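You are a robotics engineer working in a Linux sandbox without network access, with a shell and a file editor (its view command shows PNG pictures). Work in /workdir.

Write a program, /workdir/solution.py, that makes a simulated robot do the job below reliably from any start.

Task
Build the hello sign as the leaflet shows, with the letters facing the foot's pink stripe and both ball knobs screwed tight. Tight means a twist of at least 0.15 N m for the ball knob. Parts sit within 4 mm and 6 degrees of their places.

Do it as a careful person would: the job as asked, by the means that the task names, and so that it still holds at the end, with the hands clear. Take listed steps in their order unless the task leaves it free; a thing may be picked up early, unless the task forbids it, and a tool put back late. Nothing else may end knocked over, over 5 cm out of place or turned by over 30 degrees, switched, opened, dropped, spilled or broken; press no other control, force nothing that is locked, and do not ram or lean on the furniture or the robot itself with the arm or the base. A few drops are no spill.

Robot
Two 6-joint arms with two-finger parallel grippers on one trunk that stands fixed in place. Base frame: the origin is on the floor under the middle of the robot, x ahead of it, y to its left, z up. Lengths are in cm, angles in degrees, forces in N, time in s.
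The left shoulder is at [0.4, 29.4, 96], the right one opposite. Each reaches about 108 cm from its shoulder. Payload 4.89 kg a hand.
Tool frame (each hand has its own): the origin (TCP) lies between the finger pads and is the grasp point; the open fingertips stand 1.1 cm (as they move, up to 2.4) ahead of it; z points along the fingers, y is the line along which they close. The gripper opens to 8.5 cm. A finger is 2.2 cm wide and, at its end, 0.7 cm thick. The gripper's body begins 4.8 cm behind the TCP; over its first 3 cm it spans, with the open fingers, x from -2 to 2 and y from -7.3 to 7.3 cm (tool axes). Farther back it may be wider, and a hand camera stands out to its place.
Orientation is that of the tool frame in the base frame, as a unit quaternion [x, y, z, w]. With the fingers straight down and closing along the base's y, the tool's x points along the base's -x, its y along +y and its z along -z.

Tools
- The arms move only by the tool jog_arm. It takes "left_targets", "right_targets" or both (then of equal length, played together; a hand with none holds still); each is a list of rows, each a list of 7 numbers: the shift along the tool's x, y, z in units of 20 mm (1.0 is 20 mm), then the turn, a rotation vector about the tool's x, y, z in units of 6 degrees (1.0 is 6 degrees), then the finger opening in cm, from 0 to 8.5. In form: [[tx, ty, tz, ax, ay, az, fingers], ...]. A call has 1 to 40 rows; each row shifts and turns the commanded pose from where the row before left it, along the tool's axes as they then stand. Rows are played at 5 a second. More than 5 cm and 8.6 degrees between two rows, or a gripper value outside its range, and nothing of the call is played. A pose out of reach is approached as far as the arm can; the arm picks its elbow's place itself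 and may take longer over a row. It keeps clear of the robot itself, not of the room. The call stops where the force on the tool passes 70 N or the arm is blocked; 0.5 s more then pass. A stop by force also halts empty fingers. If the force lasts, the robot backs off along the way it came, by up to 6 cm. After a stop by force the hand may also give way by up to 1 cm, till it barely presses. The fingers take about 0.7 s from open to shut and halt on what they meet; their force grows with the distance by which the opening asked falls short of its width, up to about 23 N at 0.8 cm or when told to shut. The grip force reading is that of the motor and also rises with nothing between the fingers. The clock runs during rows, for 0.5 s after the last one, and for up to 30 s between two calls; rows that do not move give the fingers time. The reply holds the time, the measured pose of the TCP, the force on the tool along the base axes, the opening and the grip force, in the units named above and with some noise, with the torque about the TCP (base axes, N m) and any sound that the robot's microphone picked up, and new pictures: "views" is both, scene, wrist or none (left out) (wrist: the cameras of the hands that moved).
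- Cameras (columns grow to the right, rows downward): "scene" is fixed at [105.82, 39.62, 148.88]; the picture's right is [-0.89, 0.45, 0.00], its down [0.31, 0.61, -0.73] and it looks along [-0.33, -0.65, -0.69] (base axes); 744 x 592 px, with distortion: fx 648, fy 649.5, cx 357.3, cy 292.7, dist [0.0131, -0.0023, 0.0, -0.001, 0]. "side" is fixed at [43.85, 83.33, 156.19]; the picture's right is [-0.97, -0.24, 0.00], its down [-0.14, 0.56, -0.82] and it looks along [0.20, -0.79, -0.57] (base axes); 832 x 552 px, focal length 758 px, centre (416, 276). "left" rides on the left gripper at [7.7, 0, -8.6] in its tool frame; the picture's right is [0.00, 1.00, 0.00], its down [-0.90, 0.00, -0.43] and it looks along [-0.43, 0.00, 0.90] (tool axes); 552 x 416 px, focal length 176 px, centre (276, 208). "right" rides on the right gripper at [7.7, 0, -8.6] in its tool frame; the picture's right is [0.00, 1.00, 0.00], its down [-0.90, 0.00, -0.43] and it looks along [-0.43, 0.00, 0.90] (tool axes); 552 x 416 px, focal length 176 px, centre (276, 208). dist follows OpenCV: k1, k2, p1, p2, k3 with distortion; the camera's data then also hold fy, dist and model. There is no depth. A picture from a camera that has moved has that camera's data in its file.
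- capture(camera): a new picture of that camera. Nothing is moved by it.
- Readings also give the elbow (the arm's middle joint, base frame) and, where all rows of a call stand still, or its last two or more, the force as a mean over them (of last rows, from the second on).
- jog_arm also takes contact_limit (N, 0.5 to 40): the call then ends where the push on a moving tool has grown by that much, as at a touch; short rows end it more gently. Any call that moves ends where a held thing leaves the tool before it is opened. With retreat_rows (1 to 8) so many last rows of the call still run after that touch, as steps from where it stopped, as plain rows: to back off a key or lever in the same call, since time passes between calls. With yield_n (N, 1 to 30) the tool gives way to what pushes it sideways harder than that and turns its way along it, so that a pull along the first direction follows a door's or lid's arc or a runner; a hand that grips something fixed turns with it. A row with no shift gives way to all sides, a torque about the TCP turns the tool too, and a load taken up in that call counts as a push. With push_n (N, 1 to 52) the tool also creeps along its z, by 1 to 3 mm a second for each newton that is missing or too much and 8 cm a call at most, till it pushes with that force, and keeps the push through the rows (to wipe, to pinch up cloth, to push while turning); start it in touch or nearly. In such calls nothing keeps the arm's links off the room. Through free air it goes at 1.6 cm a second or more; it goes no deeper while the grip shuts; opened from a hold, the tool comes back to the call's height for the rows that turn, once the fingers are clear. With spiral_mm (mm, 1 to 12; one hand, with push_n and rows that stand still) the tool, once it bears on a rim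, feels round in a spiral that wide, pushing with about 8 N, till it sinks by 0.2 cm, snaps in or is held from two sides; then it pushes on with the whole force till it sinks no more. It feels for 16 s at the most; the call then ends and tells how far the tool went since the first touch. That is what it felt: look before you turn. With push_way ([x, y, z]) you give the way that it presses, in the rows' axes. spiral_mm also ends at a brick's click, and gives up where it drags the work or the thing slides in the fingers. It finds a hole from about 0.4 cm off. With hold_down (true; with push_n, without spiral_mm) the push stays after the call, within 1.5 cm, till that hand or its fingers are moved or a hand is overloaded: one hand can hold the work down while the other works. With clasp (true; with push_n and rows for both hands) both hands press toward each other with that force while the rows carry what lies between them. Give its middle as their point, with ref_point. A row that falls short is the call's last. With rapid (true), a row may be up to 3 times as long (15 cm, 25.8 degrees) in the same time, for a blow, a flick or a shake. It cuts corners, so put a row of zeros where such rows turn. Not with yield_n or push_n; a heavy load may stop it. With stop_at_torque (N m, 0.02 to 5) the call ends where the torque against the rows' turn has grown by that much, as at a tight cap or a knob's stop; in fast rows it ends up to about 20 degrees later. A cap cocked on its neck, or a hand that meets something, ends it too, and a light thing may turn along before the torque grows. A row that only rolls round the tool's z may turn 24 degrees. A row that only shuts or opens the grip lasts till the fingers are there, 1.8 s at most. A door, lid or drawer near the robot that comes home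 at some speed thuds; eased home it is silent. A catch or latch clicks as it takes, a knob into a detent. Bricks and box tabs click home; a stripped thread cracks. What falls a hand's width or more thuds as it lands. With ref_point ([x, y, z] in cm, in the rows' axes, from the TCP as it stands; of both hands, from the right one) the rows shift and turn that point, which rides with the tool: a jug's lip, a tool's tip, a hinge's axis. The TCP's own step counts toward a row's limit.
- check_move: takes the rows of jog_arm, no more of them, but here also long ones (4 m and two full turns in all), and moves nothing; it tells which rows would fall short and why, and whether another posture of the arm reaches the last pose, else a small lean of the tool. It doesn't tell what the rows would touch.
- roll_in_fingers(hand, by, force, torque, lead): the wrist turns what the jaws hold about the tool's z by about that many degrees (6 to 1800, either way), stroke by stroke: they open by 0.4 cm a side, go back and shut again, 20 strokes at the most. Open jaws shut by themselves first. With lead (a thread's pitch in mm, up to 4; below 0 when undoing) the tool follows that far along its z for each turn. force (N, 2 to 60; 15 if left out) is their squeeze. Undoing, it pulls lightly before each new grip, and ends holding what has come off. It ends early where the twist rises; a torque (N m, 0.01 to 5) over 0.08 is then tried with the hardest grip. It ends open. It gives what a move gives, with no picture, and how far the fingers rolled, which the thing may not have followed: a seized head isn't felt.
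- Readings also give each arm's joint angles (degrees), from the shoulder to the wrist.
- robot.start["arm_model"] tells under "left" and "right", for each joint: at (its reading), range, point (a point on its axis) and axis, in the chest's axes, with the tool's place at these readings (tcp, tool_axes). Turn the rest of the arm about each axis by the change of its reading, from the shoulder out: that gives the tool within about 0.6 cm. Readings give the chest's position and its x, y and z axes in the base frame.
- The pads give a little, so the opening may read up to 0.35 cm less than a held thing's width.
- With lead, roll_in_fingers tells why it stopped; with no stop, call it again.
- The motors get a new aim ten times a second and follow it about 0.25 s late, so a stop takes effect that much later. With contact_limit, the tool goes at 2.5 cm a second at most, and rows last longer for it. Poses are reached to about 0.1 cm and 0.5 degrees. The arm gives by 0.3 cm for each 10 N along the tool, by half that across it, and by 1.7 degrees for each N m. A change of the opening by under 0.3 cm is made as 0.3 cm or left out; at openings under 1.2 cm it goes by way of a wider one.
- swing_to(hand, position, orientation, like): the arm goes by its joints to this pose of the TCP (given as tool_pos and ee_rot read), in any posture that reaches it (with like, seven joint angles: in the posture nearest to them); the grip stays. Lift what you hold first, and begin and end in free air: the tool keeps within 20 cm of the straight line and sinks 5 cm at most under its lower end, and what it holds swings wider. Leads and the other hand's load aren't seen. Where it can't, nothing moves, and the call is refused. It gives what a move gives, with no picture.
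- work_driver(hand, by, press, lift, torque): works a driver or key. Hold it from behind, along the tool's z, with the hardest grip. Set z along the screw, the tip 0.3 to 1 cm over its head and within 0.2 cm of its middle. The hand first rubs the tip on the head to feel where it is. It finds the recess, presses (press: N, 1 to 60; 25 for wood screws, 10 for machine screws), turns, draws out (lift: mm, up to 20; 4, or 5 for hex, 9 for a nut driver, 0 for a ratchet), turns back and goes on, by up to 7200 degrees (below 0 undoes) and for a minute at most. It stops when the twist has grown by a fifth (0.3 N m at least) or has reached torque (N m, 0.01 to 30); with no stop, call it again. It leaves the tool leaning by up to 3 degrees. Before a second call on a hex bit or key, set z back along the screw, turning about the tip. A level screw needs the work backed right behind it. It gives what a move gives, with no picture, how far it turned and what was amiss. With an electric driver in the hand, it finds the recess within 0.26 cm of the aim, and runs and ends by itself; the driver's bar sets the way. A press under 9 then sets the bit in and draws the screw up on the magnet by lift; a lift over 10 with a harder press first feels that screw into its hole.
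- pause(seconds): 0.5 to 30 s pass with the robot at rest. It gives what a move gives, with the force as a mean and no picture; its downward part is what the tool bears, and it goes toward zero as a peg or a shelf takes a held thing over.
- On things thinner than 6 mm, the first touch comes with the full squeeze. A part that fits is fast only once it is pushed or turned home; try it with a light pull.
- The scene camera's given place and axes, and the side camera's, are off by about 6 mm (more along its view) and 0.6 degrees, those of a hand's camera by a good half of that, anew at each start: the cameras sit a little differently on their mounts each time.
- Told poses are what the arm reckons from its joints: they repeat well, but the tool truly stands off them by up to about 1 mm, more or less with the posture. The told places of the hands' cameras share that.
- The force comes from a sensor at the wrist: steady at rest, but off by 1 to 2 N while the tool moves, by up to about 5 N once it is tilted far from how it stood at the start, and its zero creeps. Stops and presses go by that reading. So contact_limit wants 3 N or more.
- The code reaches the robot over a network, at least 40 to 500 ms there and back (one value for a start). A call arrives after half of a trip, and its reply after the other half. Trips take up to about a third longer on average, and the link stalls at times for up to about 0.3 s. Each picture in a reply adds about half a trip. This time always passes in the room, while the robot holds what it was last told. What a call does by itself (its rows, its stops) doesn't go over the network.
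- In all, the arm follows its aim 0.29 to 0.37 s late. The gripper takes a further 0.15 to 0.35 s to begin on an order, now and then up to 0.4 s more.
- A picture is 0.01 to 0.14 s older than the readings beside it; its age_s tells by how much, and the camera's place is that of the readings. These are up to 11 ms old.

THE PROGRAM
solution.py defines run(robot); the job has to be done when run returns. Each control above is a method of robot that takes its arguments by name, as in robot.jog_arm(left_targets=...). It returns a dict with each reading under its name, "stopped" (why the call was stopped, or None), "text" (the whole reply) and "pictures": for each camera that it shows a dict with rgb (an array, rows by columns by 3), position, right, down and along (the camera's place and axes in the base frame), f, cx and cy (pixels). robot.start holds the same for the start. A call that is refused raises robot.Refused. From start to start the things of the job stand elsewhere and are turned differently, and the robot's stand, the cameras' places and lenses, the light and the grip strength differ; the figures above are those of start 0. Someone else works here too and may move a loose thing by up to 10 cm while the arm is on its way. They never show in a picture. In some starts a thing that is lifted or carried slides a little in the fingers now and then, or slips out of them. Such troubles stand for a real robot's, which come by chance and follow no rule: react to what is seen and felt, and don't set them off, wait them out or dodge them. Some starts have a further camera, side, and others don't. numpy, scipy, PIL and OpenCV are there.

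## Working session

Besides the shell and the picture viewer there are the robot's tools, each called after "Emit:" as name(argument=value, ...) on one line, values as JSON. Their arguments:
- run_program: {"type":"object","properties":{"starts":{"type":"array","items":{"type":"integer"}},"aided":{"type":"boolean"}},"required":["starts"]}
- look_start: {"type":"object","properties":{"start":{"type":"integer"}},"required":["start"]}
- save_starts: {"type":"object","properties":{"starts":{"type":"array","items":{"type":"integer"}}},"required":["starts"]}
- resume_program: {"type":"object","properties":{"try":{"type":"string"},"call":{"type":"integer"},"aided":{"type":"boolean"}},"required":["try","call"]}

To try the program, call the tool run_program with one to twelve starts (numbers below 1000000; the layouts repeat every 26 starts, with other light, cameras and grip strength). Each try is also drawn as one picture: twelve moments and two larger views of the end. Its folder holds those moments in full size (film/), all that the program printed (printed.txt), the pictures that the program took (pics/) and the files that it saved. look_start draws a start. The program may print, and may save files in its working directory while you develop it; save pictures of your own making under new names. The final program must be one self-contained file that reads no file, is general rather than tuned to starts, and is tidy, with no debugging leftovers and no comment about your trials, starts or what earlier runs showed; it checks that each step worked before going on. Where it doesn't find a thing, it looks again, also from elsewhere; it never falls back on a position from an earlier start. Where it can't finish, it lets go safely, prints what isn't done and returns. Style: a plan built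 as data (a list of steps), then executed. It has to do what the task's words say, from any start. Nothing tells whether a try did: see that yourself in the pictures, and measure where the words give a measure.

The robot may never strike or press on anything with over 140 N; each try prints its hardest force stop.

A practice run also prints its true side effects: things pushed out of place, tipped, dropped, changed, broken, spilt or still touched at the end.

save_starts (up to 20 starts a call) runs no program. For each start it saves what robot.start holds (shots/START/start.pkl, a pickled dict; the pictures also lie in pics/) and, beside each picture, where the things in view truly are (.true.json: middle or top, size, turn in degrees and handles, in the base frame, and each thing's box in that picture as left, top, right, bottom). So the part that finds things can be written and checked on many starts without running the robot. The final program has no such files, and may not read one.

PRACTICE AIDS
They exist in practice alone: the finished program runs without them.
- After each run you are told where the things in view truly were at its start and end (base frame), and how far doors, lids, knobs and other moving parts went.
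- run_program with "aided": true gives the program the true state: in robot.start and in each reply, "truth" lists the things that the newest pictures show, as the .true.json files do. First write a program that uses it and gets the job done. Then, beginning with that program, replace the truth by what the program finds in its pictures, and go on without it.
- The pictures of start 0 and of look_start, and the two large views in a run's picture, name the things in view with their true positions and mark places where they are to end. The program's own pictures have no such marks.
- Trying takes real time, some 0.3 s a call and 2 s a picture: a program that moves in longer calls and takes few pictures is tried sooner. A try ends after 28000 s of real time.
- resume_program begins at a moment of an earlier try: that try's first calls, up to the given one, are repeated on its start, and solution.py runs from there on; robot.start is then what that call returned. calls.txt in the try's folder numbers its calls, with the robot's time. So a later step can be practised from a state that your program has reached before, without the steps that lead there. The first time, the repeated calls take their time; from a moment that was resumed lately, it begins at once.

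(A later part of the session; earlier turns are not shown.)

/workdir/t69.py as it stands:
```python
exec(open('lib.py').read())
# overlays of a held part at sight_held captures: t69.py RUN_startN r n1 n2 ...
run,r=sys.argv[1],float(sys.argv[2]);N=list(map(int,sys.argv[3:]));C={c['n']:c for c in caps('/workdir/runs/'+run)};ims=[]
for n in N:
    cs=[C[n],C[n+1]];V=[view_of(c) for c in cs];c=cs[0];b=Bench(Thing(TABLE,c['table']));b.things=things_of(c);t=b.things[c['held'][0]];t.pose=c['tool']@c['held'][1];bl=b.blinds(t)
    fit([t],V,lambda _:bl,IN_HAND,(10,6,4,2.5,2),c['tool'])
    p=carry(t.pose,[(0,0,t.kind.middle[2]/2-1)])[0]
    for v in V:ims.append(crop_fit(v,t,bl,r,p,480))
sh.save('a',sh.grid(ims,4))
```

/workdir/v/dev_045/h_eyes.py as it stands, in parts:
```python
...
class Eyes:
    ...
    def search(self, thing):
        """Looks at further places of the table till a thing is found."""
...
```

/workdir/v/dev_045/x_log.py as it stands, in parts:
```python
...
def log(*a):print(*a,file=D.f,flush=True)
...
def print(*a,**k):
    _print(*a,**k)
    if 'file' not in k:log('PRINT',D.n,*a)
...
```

```bash
cd /workdir && cat dev/c_kit.py | sed -n 100,262p
```

```text
    name: str
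    boxes: Boxes
    look: Look
    grasps: Grasps = None
    alike: np.ndarray = field(default_factory=lambda: np.eye(4)[None])
    twins: np.ndarray = field(default_factory=lambda: np.eye(4)[None])
    rests: tuple = ()
    lies: tuple = (np.eye(4),)
    telltale: tuple = None
    face: tuple = (0, 0, 0)

    def __post_init__(self):
        self.middle = self.boxes.frames[0, :3, 3]
        self.box_colours = [self.look.colour, self.look.colours[-1] if "tulip" in self.name else self.look.colour]
        self.telltale = self.middle if self.telltale is None else self.telltale
        if self.grasps is not None and np.abs(self.boxes.corners()).max() > 3:    # long enough to meet the hand
            hands = [hand_shape(width + 0.2).at(tool) for tool, width in zip(self.grasps.tools, self.grasps.widths)]
            room = clearance(np.array([hand.frames for hand in hands]), np.array([hand.halves for hand in hands]),
                             self.boxes, 1)
            self.grasps = Grasps(*(column[room > 0.05] for column in astuple(self.grasps)))


SLANTS = (-60, -45, -30, -15, 0, 15, 30, 45, 60)
ANY_TURN = turn(Z, np.arange(0, 360, 15))
HALF_TURN = turn(Z, [0, 180])
FLIPS = np.concatenate([HALF_TURN, turn(X, 180) @ HALF_TURN])
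TABLE_TOP = 74.0

TABLE = Kind("table", Boxes.spanning((0, 70, 0, 200, -5, 0)),
             Look(*[(colour, slab(0, 65, 0, 130, -0.01, 0)) for colour in ("table", "bright")]))

BOARD = turn(Y, 30)
LEAFLET = Kind("leaflet", Boxes.spanning((-0.2, 6, -21.2, 21.2, 0, 30.2)).at(BOARD),
               Look(("white", carry(BOARD, slab(0, 0.05, -21, 21, 0, 29.7)))))

STEM_HOLES = ((-7.8, -2.1), (-8, 2.1), (8, 0))      # for the yellow, the red and the purple tulip
FOOT = Kind(
    "foot", Boxes.spanning((-10, 10, -4, 4, 0, 4)),
    Look(("white", slab(-10, 10, -4, 4, 0, 4)), ("bright", slab(-10, 10, -4, 4, 3.99, 4.01)),
         ("redder", slab(-6, 6, -4.02, -4, 1.65, 2.35)),
         *[("dark", slab(x - 1.03, x + 1.03, -1.23, 1.23, 4.01, 4.02)) for x in (-4, 4)],
         *[("dark", rings((x, y, 0), (4.01, 0.34), (4.02, 0.34))) for x, y in STEM_HOLES]),
    Grasps.joined([pinches([(x, 0, 2.6)], Y, 8.0, -Z, SLANTS[1:-1], 0.8, abs(x)) for x in (-1.5, 0, 1.5)]),
    twins=HALF_TURN)

BLOCK_HOLES = (-2.75, 2.75)
BLOCK = Kind(
    "tulip block", Boxes.spanning((-10.8, 10.8, -2.5, 2.5, 0, 3.2)),
    Look(("pale", slab(-10.8, 10.8, -2.5, 2.5, 0, 3.2)), ("bright", slab(-10.8, 10.8, -2.5, 2.5, 3.19, 3.21)),
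         *[("dark", rings((x, 0, 0), (3.21, 0.34), (3.22, 0.34))) for x in BLOCK_HOLES]),
    alike=HALF_TURN)

HOLDER = Kind(
    "tile holder", Boxes.spanning((-11, 11, -4.4, 4.4, 0, 1.0), *[
        (x - 1.0, x + 1.0, y - 0.6, y + 0.6, 1.0, 2.3) for x in np.arange(-2, 3) * 4.6 for y in (-3.8, 3.8)]),
    Look(("pale", slab(-11, 11, -4.4, 4.4, 0, 1.0)), ("bright", slab(-11, 11, -4.4, 4.4, 0.99, 1.01))),
    alike=HALF_TURN)

LYING_POST = shift(z=[1, 1.2, 1, 1.2]) @ turn(Y, 90) @ turn(Z, [0, 90, 180, 270]) @ shift(z=-12)
POST = Kind(
    "post", Boxes.spanning((-1, 1, -1.2, 1.2, 0, 22.5), (-0.6, -0.1, -0.25, 0.25, 22.5, 24.7)),
    Look(("brown", slab(-1, 0.25, -1.2, 1.2, 0, 22.5)),
         *[("brown", slab(0.2, 1, 0.4 * side, 1.2 * side, 0, 22.5)) for side in (-1, 1)],
         ("yellower", rings((-0.35, 0, 0), (22.5, 0.26), (24.6, 0.26)))),
    Grasps.joined(
        [pinches([(0, 0, z)], X, 2.0, side * Y, SLANTS, down_to(0.95), abs(z - 14) / 12)
         for z in (6, 10, 14, 17, 20) for side in (1, -1)]
        + [pinches([(0, 0, z)], Y, 2.4, side * X, SLANTS, down_to(0.75), abs(z - 14) / 12)
           for z in (6, 10, 14, 19) for side in (1, -1)]
        + [pinches([(0, 0, 21.3)], Y, 2.4, -Z, (-30, -15, 0, 15, 30), 0.5)]),
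    twins=shift(z=11.25) @ FLIPS @ shift(z=-11.25),
    rests=(*LYING_POST, np.eye(4)),
    lies=(shift(z=1.2) @ turn(X, 90) @ shift(z=-11.25), shift(z=1) @ turn(Y, 90) @ shift(z=-11.25)),
    telltale=(-0.35, 0, 23), face=(0, 0, 0.4))

TILE_RESTS = (shift(z=1.9), shift(z=0.6) @ turn(X, -90), shift(z=0.75) @ turn(X, 90))
TILE_GRASPS = Grasps.joined(
    [pinches([(0, -0.1, 0.6)], Y, 1.4, -Z, SLANTS, lambda angle: (1 - 0.015 * abs(angle), 0), by_slant(0.03)),
     pinches([(0, -0.1, -0.6)], Y, 1.4, Z, SLANTS, lambda angle: (1 - 0.015 * abs(angle), 0), 1.0),
     pinches([(1.0, -0.1, 0)], Y, 1.4, -X, (-45, -30, 0, 30, 45), 0.7, 1.0),
     pinches([(-1.0, -0.1, 0)], Y, 1.4, X, (-45, -30, 0, 30, 45), 0.7, 1.0),
     pinches([(2.3, -0.1, 1.0)], Y, 1.4, -Z, (38, 48), 0.8, 2.5),
     pinches([(-2.3, -0.1, 1.0)], Y, 1.4, -Z, (-38, -48), 0.8, 2.5),
     pinches([(0, 0, 0)], X, 7.4, Y, SLANTS, down_to(0.45), 1.5),
     pinches([(0, 0, 0)], X, 7.4, -Y, SLANTS, down_to(0.45), 1.5),
     pinches([(0, 0, 0)], X, 7.4, -Z, (-15, 0, 15), 0.3, 1.5),
     pinches([(0, 0, 0)], Z, 3.8, Y, SLANTS, down_to(0.45), 1.0),
     pinches([(0, 0, 0)], Z, 3.8, -Y, SLANTS, down_to(0.45), 1.0)])


def tile(letter, colour, strokes, symmetric=False):
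    """A letter tile; each stroke of its letter is given by its corners (x, z)."""
    return Kind(
        f"letter {letter}", Boxes.spanning((-2.9, 2.9, -0.8, 0.6, -1.9, 1.9), (-3.7, 3.7, -0.33, 0.33, -1.9, 1.9)),
        Look((colour, slab(-2.9, 2.9, -0.6, 0.6, -1.9, 1.9)), (colour, slab(-3.7, 3.7, -0.33, 0.33, -1.9, 1.9)),
             *[("whiter", np.array([(x, y, z) for x, z in stroke for y in (-0.8, -0.6)])) for stroke in strokes]),
        TILE_GRASPS, twins=HALF_TURN if symmetric else FLIPS, rests=TILE_RESTS,
        lies=TILE_RESTS[:2], face=(0, -1, 0))


def bar(x0, x1, z0, z1):
    return list(itertools.product((x0, x1), (z0, z1)))


STEM, BASE = bar(-1.08, -0.46, -1.35, 1.35), bar(-0.5, 1.05, -1.35, -0.74)
TILE_H = tile("H", "pink", [STEM, bar(0.46, 1.08, -1.35, 1.35), bar(-0.5, 0.5, -0.3, 0.3)], symmetric=True)
TILE_E = tile("E", "teal", [STEM, BASE, bar(-0.5, 1.05, 0.74, 1.35), bar(-0.5, 0.75, -0.3, 0.3)])
TILE_L = tile("L", "blue", [STEM, BASE])
TILE_O = tile("O", "orange", [[turn(Z, angle + end)[:2, 0] * size for end in (-24, 24)
                               for size in ((0.66, 0.8), (1.3, 1.44))] for angle in range(0, 360, 45)], symmetric=True)

RAIL = Kind(
    "rail", Boxes.spanning((-6, 6, -1.3, 1.3, -0.6, 0.6)),
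    Look(("brown", slab(-6, 6, -1.3, 1.3, -0.6, 0.6)), ("dark", slab(-0.62, 0.62, -0.5, 0.5, 0.6, 0.61)),
         *[("dark", rings((x, 0, 0), (0.6, 0.35), (0.61, 0.35))) for x in (-4.35, 4.35)]),
    Grasps.joined([pinches([(x, 0, 0)], Y, 2.6, -Z, SLANTS[1:-1], down_to(0.4), by_slant(0.02, abs(x) / 3))
                   for x in (-4.5, -2.5, 0, 2.5, 4.5)]),
    alike=HALF_TURN, rests=(shift(z=0.6),), lies=(shift(z=0.6), shift(z=1.3) @ turn(X, 90)))

KNOB_RESTS = (shift(z=1.35) @ turn(Y, -75), shift(z=1.9))
KNOB_UP = KNOB_RESTS[0][2, :3]
KNOB = Kind(
    "knob", Boxes.spanning((-1, 1, -1, 1, -1, 1), (-0.7, 0.7, -0.7, 0.7, -1.9, 0)),
    Look(("gold", rings(0, *[(1.35 * np.sin(a), 1.35 * np.cos(a)) for a in np.radians(np.arange(-60, 81, 20))])),
         ("gold", rings(0, (-1.9, 0.9), (-0.9, 0.9)))),
    Grasps.joined([pinches([(0, 0, 0)], Y, 2.7, -Z, np.arange(0, 76, 12.5), 0.6)]
                  + [pinches([(0, 0, 0)], unit(Y + skew * Z), 2.7, unit(skew * Y - Z), (50, 75), 0.6, 0.8)
                     for skew in (-0.2, 0.2)]
                  + [pinches([-0.3 * np.sign(across[2]) * across], across, 3.3, -KNOB_UP, (-57, -47, -35, 0, 35, 47, 57), 0.5, 30)
                     for across in turn(KNOB_UP, [30, 54, 78, 102, 126, 150])[:, :3, 1]]),
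    alike=ANY_TURN, twins=turn(KNOB_UP, np.arange(0, 360, 30)), rests=KNOB_RESTS, lies=KNOB_RESTS)

LOBE = np.vstack([carry(shift(0.8, 0, 3.5) @ turn(X, 90), rings(0, (-0.6, 1), (0.6, 1))), slab(0, 0.2, -0.6, 0.6, 1.3, 2)])
FLAT_HEART = shift(z=0.7) @ turn(X, 90) @ shift(z=-3)
HEART = Kind(
    "heart", Boxes.spanning((-1.8, 1.8, -0.6, 0.6, 1.1, 4.5), (-0.6, 0.6, -0.5, 0.5, 0, 1.1)),
    Look(("red", LOBE), ("red", LOBE * (-1, 1, 1)), ("red", slab(-1.1, 1.1, -0.8, 0.8, 1.1, 1.3))),
    Grasps.joined([pinches([(0, 0, 3.2)], Y, 1.2, -Z, np.arange(-60, 61, 7.5), 0.7, by_slant(0.02)),
                   pinches([(0, 0, 3.4)], X, 3.6, -Z, np.arange(-60, 61, 7.5), 0.7, 1.0),
                   pinches([(0, 0, 3.5)], X, 3.6, Y, SLANTS, down_to(0.5), 2.0),
                   pinches([(0, 0, 2.25)], Z, 4.5, Y, SLANTS, down_to(0.5), 2.0)]),
    alike=HALF_TURN, rests=(FLAT_HEART, np.eye(4)), lies=(shift(z=2.1), FLAT_HEART))


def tulip(name, colour, length):
    head = length - 1.2
    lying = shift(z=1.2) @ turn(Y, 90 - np.degrees(0.9 / head)) @ shift(z=-head)
    return Kind(
        f"{name} tulip", Boxes.spanning((-1.2, 1.2, -1.2, 1.2, head - 1.2, length), (-0.3, 0.3, -0.3, 0.3, 0, head)),
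        Look((colour, rings(Z * length, (-3.1, 0.35), (-2.35, 0.95), (-1.3, 1.05), (0, 0.85))),
             ("dark", rings(0, (0, 0.08), (0.1, 0.22), (0.3, 0.3), (4, 0.3))),
             ("green", rings(0, (3.2, 0.3), (length - 3.1, 0.3)))),
        Grasps.joined([pinches([(0, 0, head - 3.9)], Y, 0.6, -Z, (45, 60, 75), 0.8),
                       pinches([(0, 0, head)], Y, 2.4, -Z, SLANTS[4:], 0.8, 1.5),
                       pinches([(0, 0, head)], Y, 2.4, -X, SLANTS, down_to(0.85), 2.0),
                       pinches([(0, 0, head - 3.9)], Y, 0.6, -X, SLANTS, down_to(0.6), 2.5)]),
        alike=ANY_TURN, rests=(lying,), lies=(shift(z=0.6), lying))


TULIPS = RED_TULIP, PURPLE_TULIP, YELLOW_TULIP = (
    tulip("red", "red", 15.4), tulip("purple", "purple", 12.9), tulip("yellow", "gold", 10.4))
TILES = (TILE_H, TILE_E, TILE_L, TILE_O)
PARTS = (POST, *TILES, RAIL, KNOB, HEART, *TULIPS)
```

```bash
cd /workdir && python3 lg.py 46_78 268 326; python3 t69.py 046_start78 7 282 295
```

```text
== ns/046_start78
268 follow<go<look<look_at 7 557.0 [88.84, -24.32, 102.37] [-0.2, -0.2, 0.5] 2.58
269 follow<go<look<look_at 9 559.5 [87.06, -25.62, 88.98] [-0.9, -0.5, 0.0] 2.58
270 capture right capture<look
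REFIT 270 confirm L True like 75 0.98 moved 0.27 0.6 | [0.08 0.11 -0. ] yaw -0 tilt 0/0 -> [0.31 0.23 -0.05] yaw 0 tilt 0/0
STEP 270 slide in the L t 559.5 cpu 123
271 stay<grip<approach<reach_for 3 561.0 [87.08, -25.64, 89.01] [-1.3, -0.6, -0.1] 2.58
272 follow<go<travel<approach<reach_for 14 564.6 [71.72, -27.62, 85.22] [-0.1, 0.5, 0.4] 2.58
273 follow<go<travel<approach<reach_for 7 566.7 [67.36, -27.59, 82.46] [0.5, 0.3, 0.8] 2.58
274 capture right capture<glance
275 capture scene capture<glance
REFIT 275 check_bench L True like 95 0.83 moved 0.03 0.1 | [0.06 0.1 -0. ] yaw -0 tilt 0/0 -> [0.09 0.11 -0. ] yaw -0 tilt 0/0
CARRY 275 L last cost 0.7 g 8 1.4 slants 0 0 wider 0.0 to [81.06 -16.49 90.5 ]
276 line<take<carry 3 {cl: 8} 569.6 [67.39, -27.63, 77.89] [0.2, 1.0, 0.3] 2.58
277 stay<grip<take<carry 3 571.2 [67.41, -27.65, 77.9] [0.5, 0.6, 0.3] 1.41
278 line<lift<carry 1 572.1 [67.43, -27.66, 78.92] [-0.3, 0.0, -0.5] 1.41
279 follow<go<travel<carry 7 574.4 [70.37, -27.34, 91.62] [0.0, 0.0, -0.2] 1.41
280 follow<go<travel<carry 15 578.1 [81.2, -24.66, 102.45] [0.4, -0.2, 0.1] 1.41
281 follow<go<travel<carry 5 579.8 [81.1, -16.63, 102.05] [0.2, -3.1, 0.3] 1.41
282 capture right capture<sight_held
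283 capture scene capture<sight_held
REFIT 283 sight_held L True like 89 0.52 moved 0.56 2.2 | [-0.09 0.06 1.42] yaw 1 tilt 0/13 -> [-0.09 0.07 0.86] yaw 1 tilt 2/13
REFIT 283 sight foot True like 385 0.79 moved 0.14 0.1 | [0.06 0.01 -0.2 ] yaw -0 tilt 0/2 -> [0.05 0.14 -0.2 ] yaw -0 tilt 0/2
REFIT 283 sight post True like 139 0.59 moved 0.03 1.0 | [0.01 -0.38 -0.28] yaw -1 tilt 1/2 -> [0.14 -0.24 -0.28] yaw -0 tilt 1/2
REFIT 283 sight post True like 66 0.69 moved 0.03 0.9 | [0.07 -0.53 -0.4 ] yaw 0 tilt 1/4 -> [0.23 -0.46 -0.4 ] yaw 1 tilt 1/4
284 feel_in<enter<put<build_in<do 2 581.4 [81.28, -16.22, 102.14] [0.2, -2.6, 1.1] 1.41
285 line<lower<feel_in<enter<put 10 {cl: 3} 582.9 [81.31, -16.32, 101.85] [0.2, -2.2, 0.7] 1.41 stopped in row 5 TOUCH
286 feel_in<enter<put<build_in<do 3 584.2 [81.45, -16.11, 102.26] [0.0, -2.4, -0.2] 1.44
287 line<lower<feel_in<enter<put 10 {cl: 3} 586.0 [81.5, -16.16, 101.79] [0.5, -2.7, 0.1] 1.44 stopped in row 6 TOUCH
288 feel_in<enter<put<build_in<do 3 587.3 [81.14, -16.25, 102.14] [1.4, -2.2, -0.4] 1.44
289 line<lower<feel_in<enter<put 10 {cl: 3} 588.9 [81.15, -16.36, 101.87] [0.8, -2.1, 0.6] 1.44 stopped in row 5 TOUCH
290 feel_in<enter<put<build_in<do 3 590.2 [81.22, -16.15, 102.18] [0.3, -2.0, -0.3] 1.44
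291 line<lower<feel_in<enter<put 10 {cl: 3} 591.8 [81.29, -16.19, 101.86] [1.1, -2.1, -0.2] 1.44 stopped in row 5 TOUCH
292 feel_in<enter<put<build_in<do 3 593.1 [81.25, -16.17, 102.17] [0.7, -1.9, -0.1] 1.44
293 line<lower<feel_in<enter<put 10 {cl: 3} 594.8 [81.28, -16.24, 101.77] [0.9, -2.6, 1.0] 1.44 stopped in row 6 TOUCH
294 feel_in<enter<put<build_in<do 1 595.7 [81.26, -16.21, 102.15] [0.3, -2.0, -0.8] 1.44
295 capture right capture<sight_held
296 capture scene capture<sight_held
REFIT 296 sight_held L True like 88 0.54 moved 0.11 0.3 | [-0.05 0.18 0.86] yaw 1 tilt 0/16 -> [0.01 0.17 0.77] yaw 1 tilt 0/16
REFIT 296 sight foot True like 381 0.79 moved 0.01 0.0 | [0.05 0.14 -0.2 ] yaw -0 tilt 0/2 -> [0.04 0.16 -0.2 ] yaw -0 tilt 0/2
REFIT 296 sight post True like 126 0.60 moved 0.01 0.3 | [0.13 -0.32 -0.28] yaw -0 tilt 1/2 -> [0.13 -0.28 -0.28] yaw -0 tilt 1/2
REFIT 296 sight post True like 75 0.64 moved 0.00 0.2 | [0.22 -0.55 -0.4 ] yaw 1 tilt 1/4 -> [0.25 -0.54 -0.4 ] yaw 1 tilt 1/4
297 feel_in<enter<put<build_in<do 2 597.3 [81.26, -16.19, 102.27] [0.9, -1.9, -0.9] 1.44
298 line<lower<feel_in<enter<put 10 {cl: 4} 599.2 [81.27, -16.19, 101.8] [0.8, -1.8, 0.9] 1.44 stopped in row 7 TOUCH
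299 feel_in<enter<put<build_in<do 3 600.5 [81.43, -16.09, 102.35] [0.0, -2.4, 0.9] 1.44
300 line<lower<feel_in<enter<put 10 {cl: 4} 602.5 [81.47, -16.15, 101.7] [0.3, -2.2, 0.0] 1.44 stopped in row 7 TOUCH
301 feel_in<enter<put<build_in<do 3 603.8 [81.63, -16.08, 102.29] [0.0, -2.2, -0.6] 1.44
302 line<lower<feel_in<enter<put 10 {cl: 4} 606.0 [81.64, -16.12, 101.66] [1.1, -2.0, -0.3] 1.44 stopped in row 8 TOUCH
303 feel_in<enter<put<build_in<do 3 607.3 [81.48, -16.02, 102.33] [1.0, -2.2, 0.1] 1.44
304 line<lower<feel_in<enter<put 10 {cl: 4} 609.2 [81.47, -16.11, 101.74] [1.2, -1.8, 0.6] 1.44 stopped in row 7 TOUCH
305 feel_in<enter<put<build_in<do 3 610.5 [81.49, -16.14, 102.27] [0.6, -1.7, -0.7] 1.44
306 line<lower<feel_in<enter<put 10 {cl: 4} 612.5 [81.44, -16.11, 101.68] [0.7, -2.4, 0.5] 1.44 stopped in row 7 TOUCH
307 feel_in<enter<put<build_in<do 3 613.8 [81.5, -15.96, 102.27] [0.4, -2.7, 0.3] 1.44
308 line<lower<feel_in<enter<put 10 {cl: 4} 615.8 [81.52, -15.97, 101.72] [0.5, -1.8, 0.3] 1.44 stopped in row 7 TOUCH
309 feel_in<enter<put<build_in<do 3 617.1 [81.41, -16.28, 102.27] [0.8, -1.8, 0.1] 1.44
310 line<lower<feel_in<enter<put 10 {cl: 4} 619.1 [81.41, -16.3, 101.71] [0.9, -1.8, 0.6] 1.44 stopped in row 7 TOUCH
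311 feel_in<enter<put<build_in<do 3 620.4 [81.28, -15.9, 102.33] [0.5, -2.8, 0.7] 1.44
312 line<lower<feel_in<enter<put 10 {cl: 4} 622.3 [81.3, -15.99, 101.79] [0.2, -1.4, -0.1] 1.44 stopped in row 6 TOUCH
313 feel_in<enter<put<build_in<do 3 623.6 [81.58, -16.27, 102.26] [0.6, -1.4, 0.1] 1.44
314 line<lower<feel_in<enter<put 10 {cl: 4} 625.8 [81.57, -16.31, 101.65] [0.5, -2.1, 0.5] 1.44 stopped in row 8 TOUCH
315 feel_in<enter<put<build_in<do 3 627.1 [81.55, -16.04, 102.3] [0.1, -2.5, -0.1] 1.44
316 line<lower<feel_in<enter<put 10 {cl: 4} 629.1 [81.48, -16.08, 101.8] [0.1, -2.2, 0.7] 1.44 stopped in row 7 TOUCH
317 feel_in<enter<put<build_in<do 3 630.4 [81.44, -16.16, 102.31] [0.9, -1.7, 0.1] 1.44
318 line<lower<feel_in<enter<put 10 {cl: 4} 633.0 [81.43, -16.09, 100.94] [-0.1, -2.4, 1.8] 1.44
319 line<lower<put<build_in<do 16 {cl: 5} 634.5 [81.44, -16.16, 100.09] [-1.1, -2.8, -0.3] 1.44 stopped in row 4 TOUCH
320 stay<grip<release<put<build_in 3 636.2 [81.47, -16.04, 100.1] [-0.2, -0.8, -0.2] 2.62
321 line<release<put<build_in<do 3 637.5 [81.6, -16.01, 104.55] [0.1, 0.3, 0.5] 2.62
322 follow<go<look<look_at 5 639.4 [84.04, -22.44, 106.36] [-0.1, -0.1, -0.7] 2.62
323 follow<go<look<look_at 8 641.7 [87.88, -25.71, 89.7] [-0.6, 0.6, -0.2] 2.62
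324 capture right capture<look
REFIT 324 confirm L True like 82 0.43 moved 0.12 0.1 | [-0.14 0.96 -1.1 ] yaw 11 tilt 0/11 -> [-0.04 0.99 -1.03] yaw 11 tilt 0/11
STEP 324 slide in the E t 641.7 cpu 124
325 stay<grip<approach<reach_for 3 643.6 [87.89, -25.71, 89.65] [-0.2, 0.5, 0.0] 2.62
326 follow<go<travel<approach<reach_for 18 647.9 [80.65, -27.61, 82.49] [0.7, 1.0, 0.4] 2.62
```

View /workdir/v/a.png

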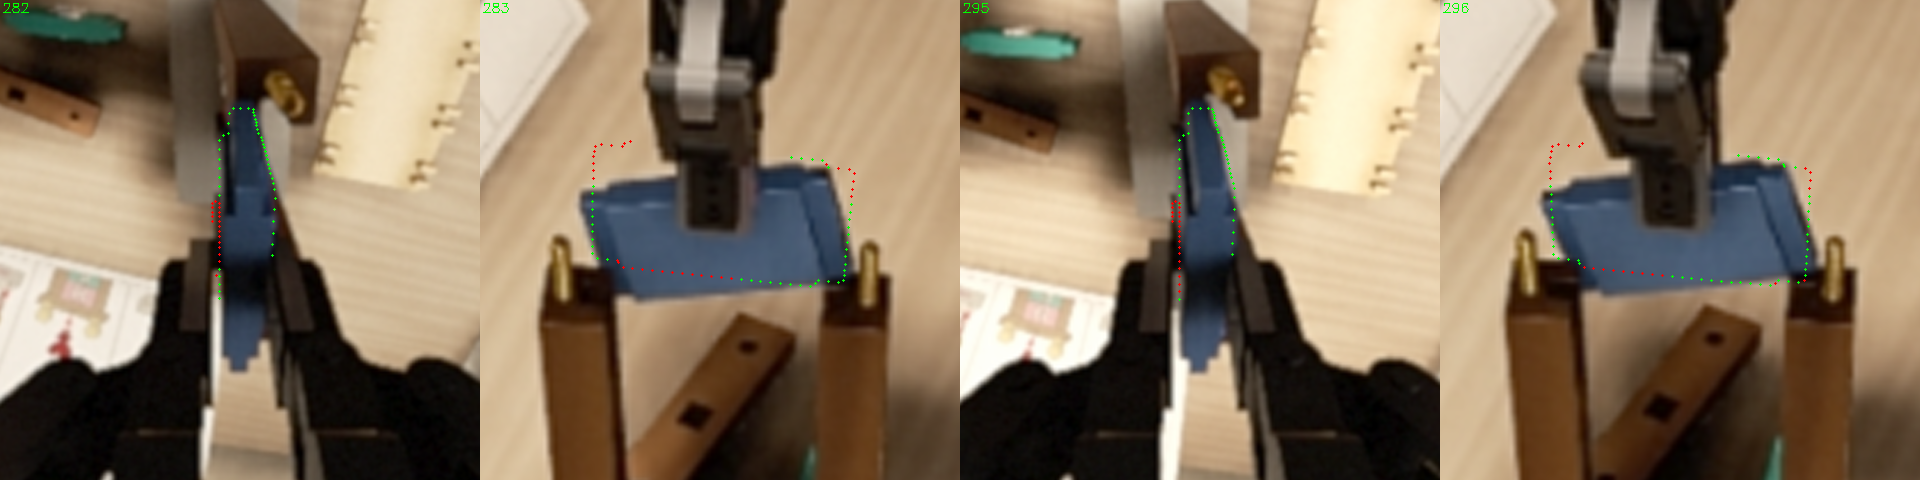

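```bash
cd /workdir && cat dev/d_plan.py
```

```text
# ---------------------------------------------------------------- planning

PLAY = 1.2          # the fingers open this much wider than what they take
RUN_IN = 4.5        # length of the straight way in to a grasp and out of it
ROOMY = 1.5         # clearance that is kept in free travel
LEEWAY = (2.5, 2.5, 0)      # how far a part that is put aside may come to lie from its place
REGRASP = 6.0       # cost of setting a part down and taking it anew
ROLL = (-0.6, 3.0, 1.3)     # a fingertip that rolls a knob: where it starts, how far it goes, how far the knob goes


@dataclass
class Stance:
    """A pose in which a part stands by itself, and how far it has to rise from there to be well free.

    `host` is the thing that it is plugged into, if any, and `slant` how far the hand may lean there.
    """
    pose: np.ndarray
    rise: float = 1.0
    cost: float = 0.0
    host: object = None
    slant: float = 80.0


class Planner:
    def __init__(self, linkage):
        self.linkage = linkage
        self.random = np.random.default_rng(1)

    def slack(self, joints, gap, obstacles, load=None, enough=ROOMY):
        """How much room each posture leaves round the arm, the hand and what it holds, up to `enough`."""
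        if len(joints) > 2000:
            return np.concatenate([self.slack(some, gap, obstacles, load, enough) for some in np.array_split(joints, 8)])
        links = self.linkage.links(joints)
        tools, balls = links[-1], self.linkage.balls(links)
        hand = hand_shape(round(float(gap), 1)).grown(HAND_MARGINS)
        boxes = hand if load is None else Boxes.joined([hand, load])
        room = clearance(tools[:, None] @ boxes.frames, boxes.halves, obstacles, enough)
        room = np.minimum(room, (obstacles.distances(balls).min(-1) - ARM_RADII).min(-1) - 0.5)
        own = boxes.distances(carry(inverse(tools), balls[:, FOREARM_BALLS])).min(-1)
        return np.minimum(room, (own - ARM_RADII[FOREARM_BALLS]).min(-1) - 0.5)

    def strain(self, joints):
        """How awkward postures are: stretched out, or near a wrist's limit."""
        return (np.maximum(30 - joints[..., 2], 0) / 15 + np.maximum(np.abs(joints[..., 4] - 90) - 45, 0) / 25
                + np.maximum(np.abs(joints[..., 5]) - 150, 0) / 20)

    def rate(self, tools, widths, openings, rise, obstacles):
        """The cost of having the hand at each pose: it comes in open, shuts and rises. Infinite where it cannot."""
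        stops = np.array([tools, tools @ shift(z=-RUN_IN / 2), tools @ shift(z=-RUN_IN), shift(z=rise) @ tools])
        joints, reached = self.linkage.solve(stops)
        fine = reached.all(0) & (np.abs(joints - joints[0]).max((0, 2)) < 70)
        room = np.where(fine, ROOMY, -1.0)
        for stop, gaps in ((0, openings), (2, openings), (1, openings), (0, widths), (3, widths)):
            for gap in np.unique(gaps[room > 0]):
                some = np.flatnonzero((gaps == gap) & (room > 0))
                room[some] = np.minimum(room[some], self.slack(joints[stop, some], gap, obstacles, enough=1.0))
        slant = np.degrees(np.arccos(np.clip(-tools[:, 2, 2], -1, 1)))
        cost = self.strain(joints[0]) + (slant / 55) ** 2 + 1.5 * (1 - room) ** 2
        return np.where(room > 0, cost, np.inf)

    def keeps_off(self, kind, poses, tools):
        """Whether the arm itself stays clear of a part while the hand comes in to it and holds it."""
        joints = self.linkage.solve(np.array([tools, tools @ shift(z=-RUN_IN)]))[0]
        balls = carry(inverse(poses), self.linkage.balls(self.linkage.links(joints)))
        return (kind.boxes.distances(balls).min(-1) - ARM_RADII).min((0, 2)) > 0.7

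    def path(self, start, goal, gap, obstacles, load=None, allowed=None):
        """Postures that lead from one to another clear of everything, or None. `allowed` vets the tool's poses."""
        ends = np.array([start, goal])
        for roomy, growth, rounds in ((3.0, 0.12, 16), (1.6, 0.05, 30), (0.8, 0.01, 80)):
            spare = np.minimum(self.slack(ends, gap, obstacles, load, roomy), roomy) - 0.1

            def free(joints):
                away = np.linalg.norm((joints[:, None] - ends) * JOINT_SWEEP, axis=-1)
                needed = np.minimum((spare + growth * away).min(1), roomy - 0.1)
                fine = self.slack(joints, gap, obstacles, load, roomy) >= needed
                return fine if allowed is None else fine & allowed(self.linkage.tool(joints))

            way = self.connect(ends, free, rounds)
            if way is not None:
                return self.shortened(way, free)
        return None

    @staticmethod
    def advance(starts, goals, free, stride=1.0):
        """The share of each straight way that is free."""
        counts = (np.linalg.norm((goals - starts) * JOINT_SWEEP, axis=-1) / stride).astype(int) + 1
        done, going = np.zeros(len(starts), int), np.arange(len(starts))
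        while len(going):
            steps = np.minimum(done[going, None] + np.arange(1, max(64 // len(going), 6) + 1), counts[going, None])
            joints = starts[going, None] + (steps / counts[going, None])[..., None] * (goals - starts)[going, None]
            fine = np.logical_and.accumulate(free(joints.reshape(-1, 6)).reshape(steps.shape), 1)
            done[going] = np.maximum(done[going], (steps * fine).max(1))
            going = going[fine[:, -1] & (done[going] < counts[going])]
        return done / counts

    def connect(self, ends, free, rounds):
        """Grows a tree of free ways from each end till the two meet."""
        nodes, parents, sides = ends, np.array([-1, -1]), np.array([0, 1])

        def grow(side, targets):
            nonlocal nodes, parents, sides
            own = np.flatnonzero(sides == side)
            near = own[np.linalg.norm((nodes[own] - targets[:, None]) * JOINT_SWEEP, axis=-1).argmin(1)]
            share = self.advance(nodes[near], targets, free)
            kept = np.flatnonzero(share > 0)
            reached = nodes[near] + share[:, None] * (targets - nodes[near])
            nodes, parents = np.vstack([nodes, reached[kept]]), np.r_[parents, near[kept]]
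            sides = np.r_[sides, np.full(len(kept), side)]
            return len(nodes) - len(kept) + np.arange(len(kept)), kept, share[kept]

        def lineage(node):
            return [] if node < 0 else [nodes[node], *lineage(parents[node])]

        fresh = np.array([1])
        for number in range(rounds):
            side = number % 2
            if len(fresh):
                added, kept, share = grow(side, nodes[fresh])
                if (share == 1).any():
                    ways = [np.array(lineage(a)[:0:-1] + lineage(b))
                            for a, b in zip(added[share == 1], fresh[kept[share == 1]])]
                    way = min(ways, key=lambda w: np.linalg.norm(np.diff(w, axis=0) * JOINT_SWEEP, axis=-1).sum())
                    return way[::-1] if side else way
            fresh = grow(side, self.detours(nodes[sides == side], nodes[sides != side]))[0]
        return None

    def detours(self, near, far, count=20):
        """Random postures round and above some others, some of them part of the way to further ones."""
        near, far = self.random.choice(near, count), self.random.choice(far, count)
        tools = self.linkage.tool(near + np.clip(self.random.uniform(-1, 0.7, (count, 1)), 0, 1) * (far - near))
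        spread = self.random.uniform(3, 16, (count, 1))
        step = spread * (self.random.uniform(0, 1, (count, 1)) * Z + self.random.normal(0, 0.4, (count, 3))
                         - self.random.uniform(0, 0.5, (count, 1)) * tools[:, :3, 2])
        sway = Rotation.from_rotvec(spread / 70 * self.random.normal(0, 1, (count, 3))).as_matrix()
        joints, reached = self.linkage.solve(pose(step) @ tools @ pose(axes=sway))
        return np.vstack([joints[reached], far[:1]])

    def shortened(self, way, free):
        """Cuts the corners of a way where that is free."""
        for _ in range(2 if len(way) > 2 else 0):
            dense = np.vstack([np.linspace(a, b, 3, endpoint=False) for a, b in zip(way, way[1:])] + [way[-1:]])[::-1]
            kept = [0]
            while kept[-1] < len(dense) - 1:
                later = dense[kept[-1] + 1:]
                share = self.advance(np.broadcast_to(dense[kept[-1]], later.shape), later, free)
                kept.append(kept[-1] + 1 + np.flatnonzero(share == 1).max(initial=0))
            way = dense[kept]
        return way

    def prices(self, kind, stances, obstacles, wanted=True, askew=False, grasps=None):
        """For each stance and grasp: the least cost, the part's pose with it, and how much wider the fingers open."""
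        grasps = grasps or kind.grasps
        poses = np.array([stance.pose for stance in stances])[:, None, None] @ kind.alike[:, None]
        wider = np.zeros((len(kind.alike), len(grasps.widths)))
        if askew:
            poses, wider = yielding(kind, poses[0], obstacles)
        tools = poses @ grasps.tools
        worth = wanted & (-tools[..., 2, 2] > np.cos(np.radians(stances[0].slant))) & (grasps.widths + wider <= 8)
        stance, like, grasp = np.nonzero(worth)
        rises, costs = np.array([(s.rise, s.cost) for s in stances])[stance].T
        widths, extra = grasps.widths[grasp], wider[like, grasp]
        table = np.full(worth.shape, np.inf)
        table[worth] = (self.rate(tools[worth], widths, np.minimum(widths + PLAY + extra, WIDEST), rises, obstacles)
                        + costs + 4 * np.sqrt(extra))
        fine = np.isfinite(table)
        if kind in (POST, *TULIPS) and fine.any():
            table[fine] += np.where(self.keeps_off(kind, (tools @ inverse(grasps.tools))[fine], tools[fine]), 0, np.inf)
        best = table.argmin(1)
        chosen = np.take_along_axis(tools, best[:, None, :, None, None], 1)[:, 0]
        return table.min(1), chosen @ inverse(grasps.tools), np.take_along_axis(wider, best, 0)

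    def moves(self, kind, start, goals, stopovers, now, then=None):
        """Next moves that lead a part to one of its goals among the obstacles of `now`, the best first.

        `stopovers` gives the stances where it may be set down on the way. With `then`, the part only goes to a
        stopover for now, and the last move is to be made among those obstacles.
        """
        placing, place_poses, _ = self.prices(kind, goals, then or now)
        placing = placing + kind.grasps.costs
        finish, moves = placing.min(0), []
        if not np.isfinite(finish).any():
            return []
        if then is None:
            taking, take_poses, _ = self.prices(kind, [start], now, np.isfinite(finish))
            moves = [Move(taking[0, g] + finish[g], g, take_poses[0, g], 0.0, goals[k], place_poses[k, g], True)
                     for g, k in enumerate(placing.argmin(0)) if np.isfinite(taking[0, g] + finish[g])]
        if kind.rests and min((move.cost for move in moves), default=np.inf) > REGRASP:
            moves += self.moves_by_way_of(kind, start, stopovers(), finish, now, then)
        return sorted(moves, key=lambda move: move.cost)

    def moves_by_way_of(self, kind, start, stances, finish, now, then):
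        if not stances:
            return []
        taking, take_poses, wider = (column[0] for column in self.prices(kind, [start], now, askew=True))
        if not np.isfinite(taking).any():
            return []
        carrying = 0.3 * kind.grasps.costs
        wanted = (taking + carrying < (taking + carrying).min() + 8) | np.isfinite(finish)
        setting, set_poses, _ = self.prices(kind, stances, now, wanted)
        last = setting
        if then is not None:
            last, amply = (self.prices(kind, stances, then.grown(by), np.isfinite(finish))[0] for by in (0, LEEWAY))
            last = last + REGRASP * np.isinf(amply)
        onward = (last + finish).min(1)
        at_once = np.array([then is None or stance.host is None for stance in stances])
        if not np.isfinite(taking + setting + onward[:, None])[at_once].any():
            setting, set_poses, _ = self.prices(kind, stances, now, np.isfinite(taking) | (carrying < 2))
            for _ in range(2):
                via = (setting + carrying + REGRASP + onward[:, None]).min(0)
                onward = np.minimum(onward, (setting + via).min(1))
        onward[~at_once] = np.inf
        total = taking + carrying + setting + REGRASP + onward[:, None]
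        return [Move(total[k, g], g, take_poses[g], wider[g], stances[k], set_poses[k, g], False)
                for k, g in zip(*np.unravel_index(np.argsort(total, axis=None)[:40], total.shape))
                if np.isfinite(total[k, g])]

    def drags(self, kind, frame, shifts, obstacles, middle):
        """Drags that make a part easier to take, or else bring it nearer the work's middle, the best first."""
        if kind in TULIPS:      # sideways, it would roll out from under the fingertip
            shifts = shifts[np.abs(unit(shifts) @ frame[:3, 2]) > 0.9]
        body = kind.boxes.only([kind.boxes.halves.max(1).argmax()]).at(frame)
        lengthwise = body.halves * (body.halves > 4)
        spots = np.unique(carry(body.frames[0], lengthwise * [[-0.7], [0], [0.7]]), axis=0)
        surface = carry(frame, kind.look.points)
        spots[:, 2] = [surface[np.linalg.norm((surface - spot)[:, :2], axis=1) < 2.2, 2].max() for spot in spots]
        tools = touches(spots)
        costs = np.linalg.norm((tools[:, :3, 3] - body.frames[0, :3, 3])[:, :2], axis=1) / 4
        costs += self.rate(tools, 0 * costs, 0 * costs, 1.0, obstacles)
        best = np.argsort(costs)[:min(np.isfinite(costs).sum(), 400)]
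        if not len(best):
            return
        ease = np.array([np.exp(-self.prices(kind, [Stance(there)], obstacles, askew=True)[0] / 2).sum()
                         + np.exp(-7 - np.linalg.norm(Thing(kind, there).middle - middle) / 5)
                         for there in (frame, *pose(shifts) @ frame)])
        topples = (kind is RAIL) * (np.abs(unit(shifts) @ frame[:3, 2]) > 0.9)
        gains = (ease[1:] + topples) / (1 + np.linalg.norm(shifts, axis=1) / 20) - 1.2 * ease[0]
        for step in shifts[np.argsort(-gains)[:(gains > 0).sum()]]:
            start, stroke, step = np.outer(ROLL, unit(step)) if kind is KNOB else (0 * step, step, step)
            cost = costs[best] + sum(self.rate(pose(start + share * stroke) @ tools[best], 0 * best, 0 * best, 1.0,
                                               obstacles) for share in (0, 0.5, 1))
            if np.isfinite(cost).any():
                yield Drag(pose(start) @ tools[best[cost.argmin()]], stroke, pose(step) @ frame)


def touches(spots):
    """Poses in which the lowest edge of the shut fingertips rests on one of some spots."""
    turns = (turn(Z, np.arange(0, 360, 7.5))[:, None, None] @ turn(Y, np.arange(180, 105, -5))[:, None]
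             @ turn(Z, [0, 90, 180, 270])).reshape(-1, 4, 4)
    edges = np.sign(turns[:, 2, :3].round(6)) * (-1.1, -0.7, -fingertip(0))
    return (pose(spots)[:, None] @ turns @ pose(-edges)).reshape(-1, 4, 4)


@dataclass
class Move:
    """Taking a part with one grasp and setting it somewhere."""
    cost: float
    grasp: int
    source: np.ndarray
    wider: float
    stance: Stance
    target: np.ndarray
    last: bool


@dataclass
class Drag:
    """A stroke of the shut fingers that slides a part toward a target."""
    tool: np.ndarray
    stroke: np.ndarray
    target: np.ndarray


def yielding(kind, likes, obstacles):
    """The poses that a part takes on when fingers shut on it askew, and how much wider they open for that.

    Both are given for each way and each grasp. A lying post rolls between the fingers, and flat sides turn to the pads.
    """
    widths = kind.grasps.widths
    poses, wider = [np.broadcast_to(like, kind.grasps.tools.shape) for like in likes], [0 * widths] * len(likes)
    for like in likes if kind in (RAIL, *TILES) else ():
        tools = like @ kind.grasps.tools
        pivots = (tools @ shift(z=fingertip(widths) - 0.6))[:, :3, 3]
        for angle in (-50, -40, -30, -15, 15, 30, 40, 50):
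            poses.append(pose(pivots) @ turn(Z, angle) @ pose(-pivots) @ like)
            room = clearance((shift(z=0.3) @ poses[-1])[:, None] @ kind.boxes.frames, kind.boxes.halves, obstacles, 1)
            span = (widths + 2.2 * np.sin(np.radians(abs(angle)))) / np.cos(np.radians(angle))
            wider.append(np.where((room > 0.25) & (np.abs(tools[:, 2, 1]) < 0.1), (span - widths).round(1), WIDEST))
    for angle in (-24, -16, -8, 8, 16, 24) if kind is POST else ():
        rolled = likes[0, 0] @ turn(Z, angle)
        upward = max((side * rolled[:3, axis] for axis in (0, 1) for side in (1, -1)), key=lambda way: way[2])
        poses.append(np.broadcast_to(pose(upward * abs(angle) / 26) @ rolled, poses[0].shape))
        wider.append(0 * widths + round(abs(angle) / 50, 1))
    return np.array(poses)[None], np.array(wider)
```

```bash
cd /workdir && cat > t81.py <<'E'
import glob,re,collections,numpy as np
S=collections.defaultdict(list)
for f in sorted(glob.glob('runs/0*/log.txt')):
    if int(f[5:8])<int(__import__('sys').argv[1]):continue
    k=None;hops=0
    for l in open(f):
        m=re.match(r'CARRY (\d+) (.*) (last|host|table) ',l)
        if m:k=m[2];k='tile' if 'letter' in k else k.split()[-1];hops=0
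        if 'line<lower<feel_in' in l:hops+=1
        m=re.match(r'\s+(\d+) jog_arm line<lower<put\S* (\d+) ',l)
        if m:
            s=re.search(r'stopped in row (\d+)',l);n=int(m[2]);S[k].append((hops,(n-int(s[1]))*.5 if s else 0))
            if k=='tile' and (s and n-int(s[1])>1 or hops>3):print(f[5:18],m[1],k,'hops',hops,'rows',n,s and s[1])
for k,v in S.items():
    v=np.array(v);print(k,len(v),'hops',np.percentile(v[:,0],[50,90,97,100]),'short',np.percentile(v[:,1],[50,90,97,100]))
E
python3 t81.py 30; du -sh runs; ls runs | tail -50 | tr '\n' ' '
```

```text
042_start1/lo 238 tile hops 1 rows 16 3
042_start9/lo 257 tile hops 13 rows 17 3
046_start57/l 192 tile hops 1 rows 17 2
046_start78/l 319 tile hops 16 rows 16 4
post 88 hops [ 1.  2. 12. 21.] short [0.   0.   0.89 2.5 ]
tile 132 hops [ 1.  1.  1. 16.] short [0.   0.   0.42 7.5 ]
rail 23 hops [1.   1.   1.34 2.  ] short [0. 0. 0. 0.]
heart 22 hops [1. 2. 3. 3.] short [0. 0. 0. 0.]
tulip 74 hops [ 1.   3.7  7.  25. ] short [0. 0. 0. 0.]
6.8G	runs
017_start0 018_start0 019_start0 020_start0 021_start0 022_start0 023_start0 024_start0 025_start0 026_start0 029_start0 030_start0 031_start0 032_start3 033_start0 033_start3 034_start3 035_start3 036_start18 036_start4 036_start5 037_start25 038_start10 038_start21 038_start24 038_start7 039_start24 040_start24 041_start14 041_start22 041_start8 042_start1 042_start14 042_start16 042_start17 042_start9 043_start11 043_start12 043_start13 043_start17 043_start2 043_start6 044_start11 045_start12 046_start2 046_start57 046_start60 046_start62 046_start67 046_start78 
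```

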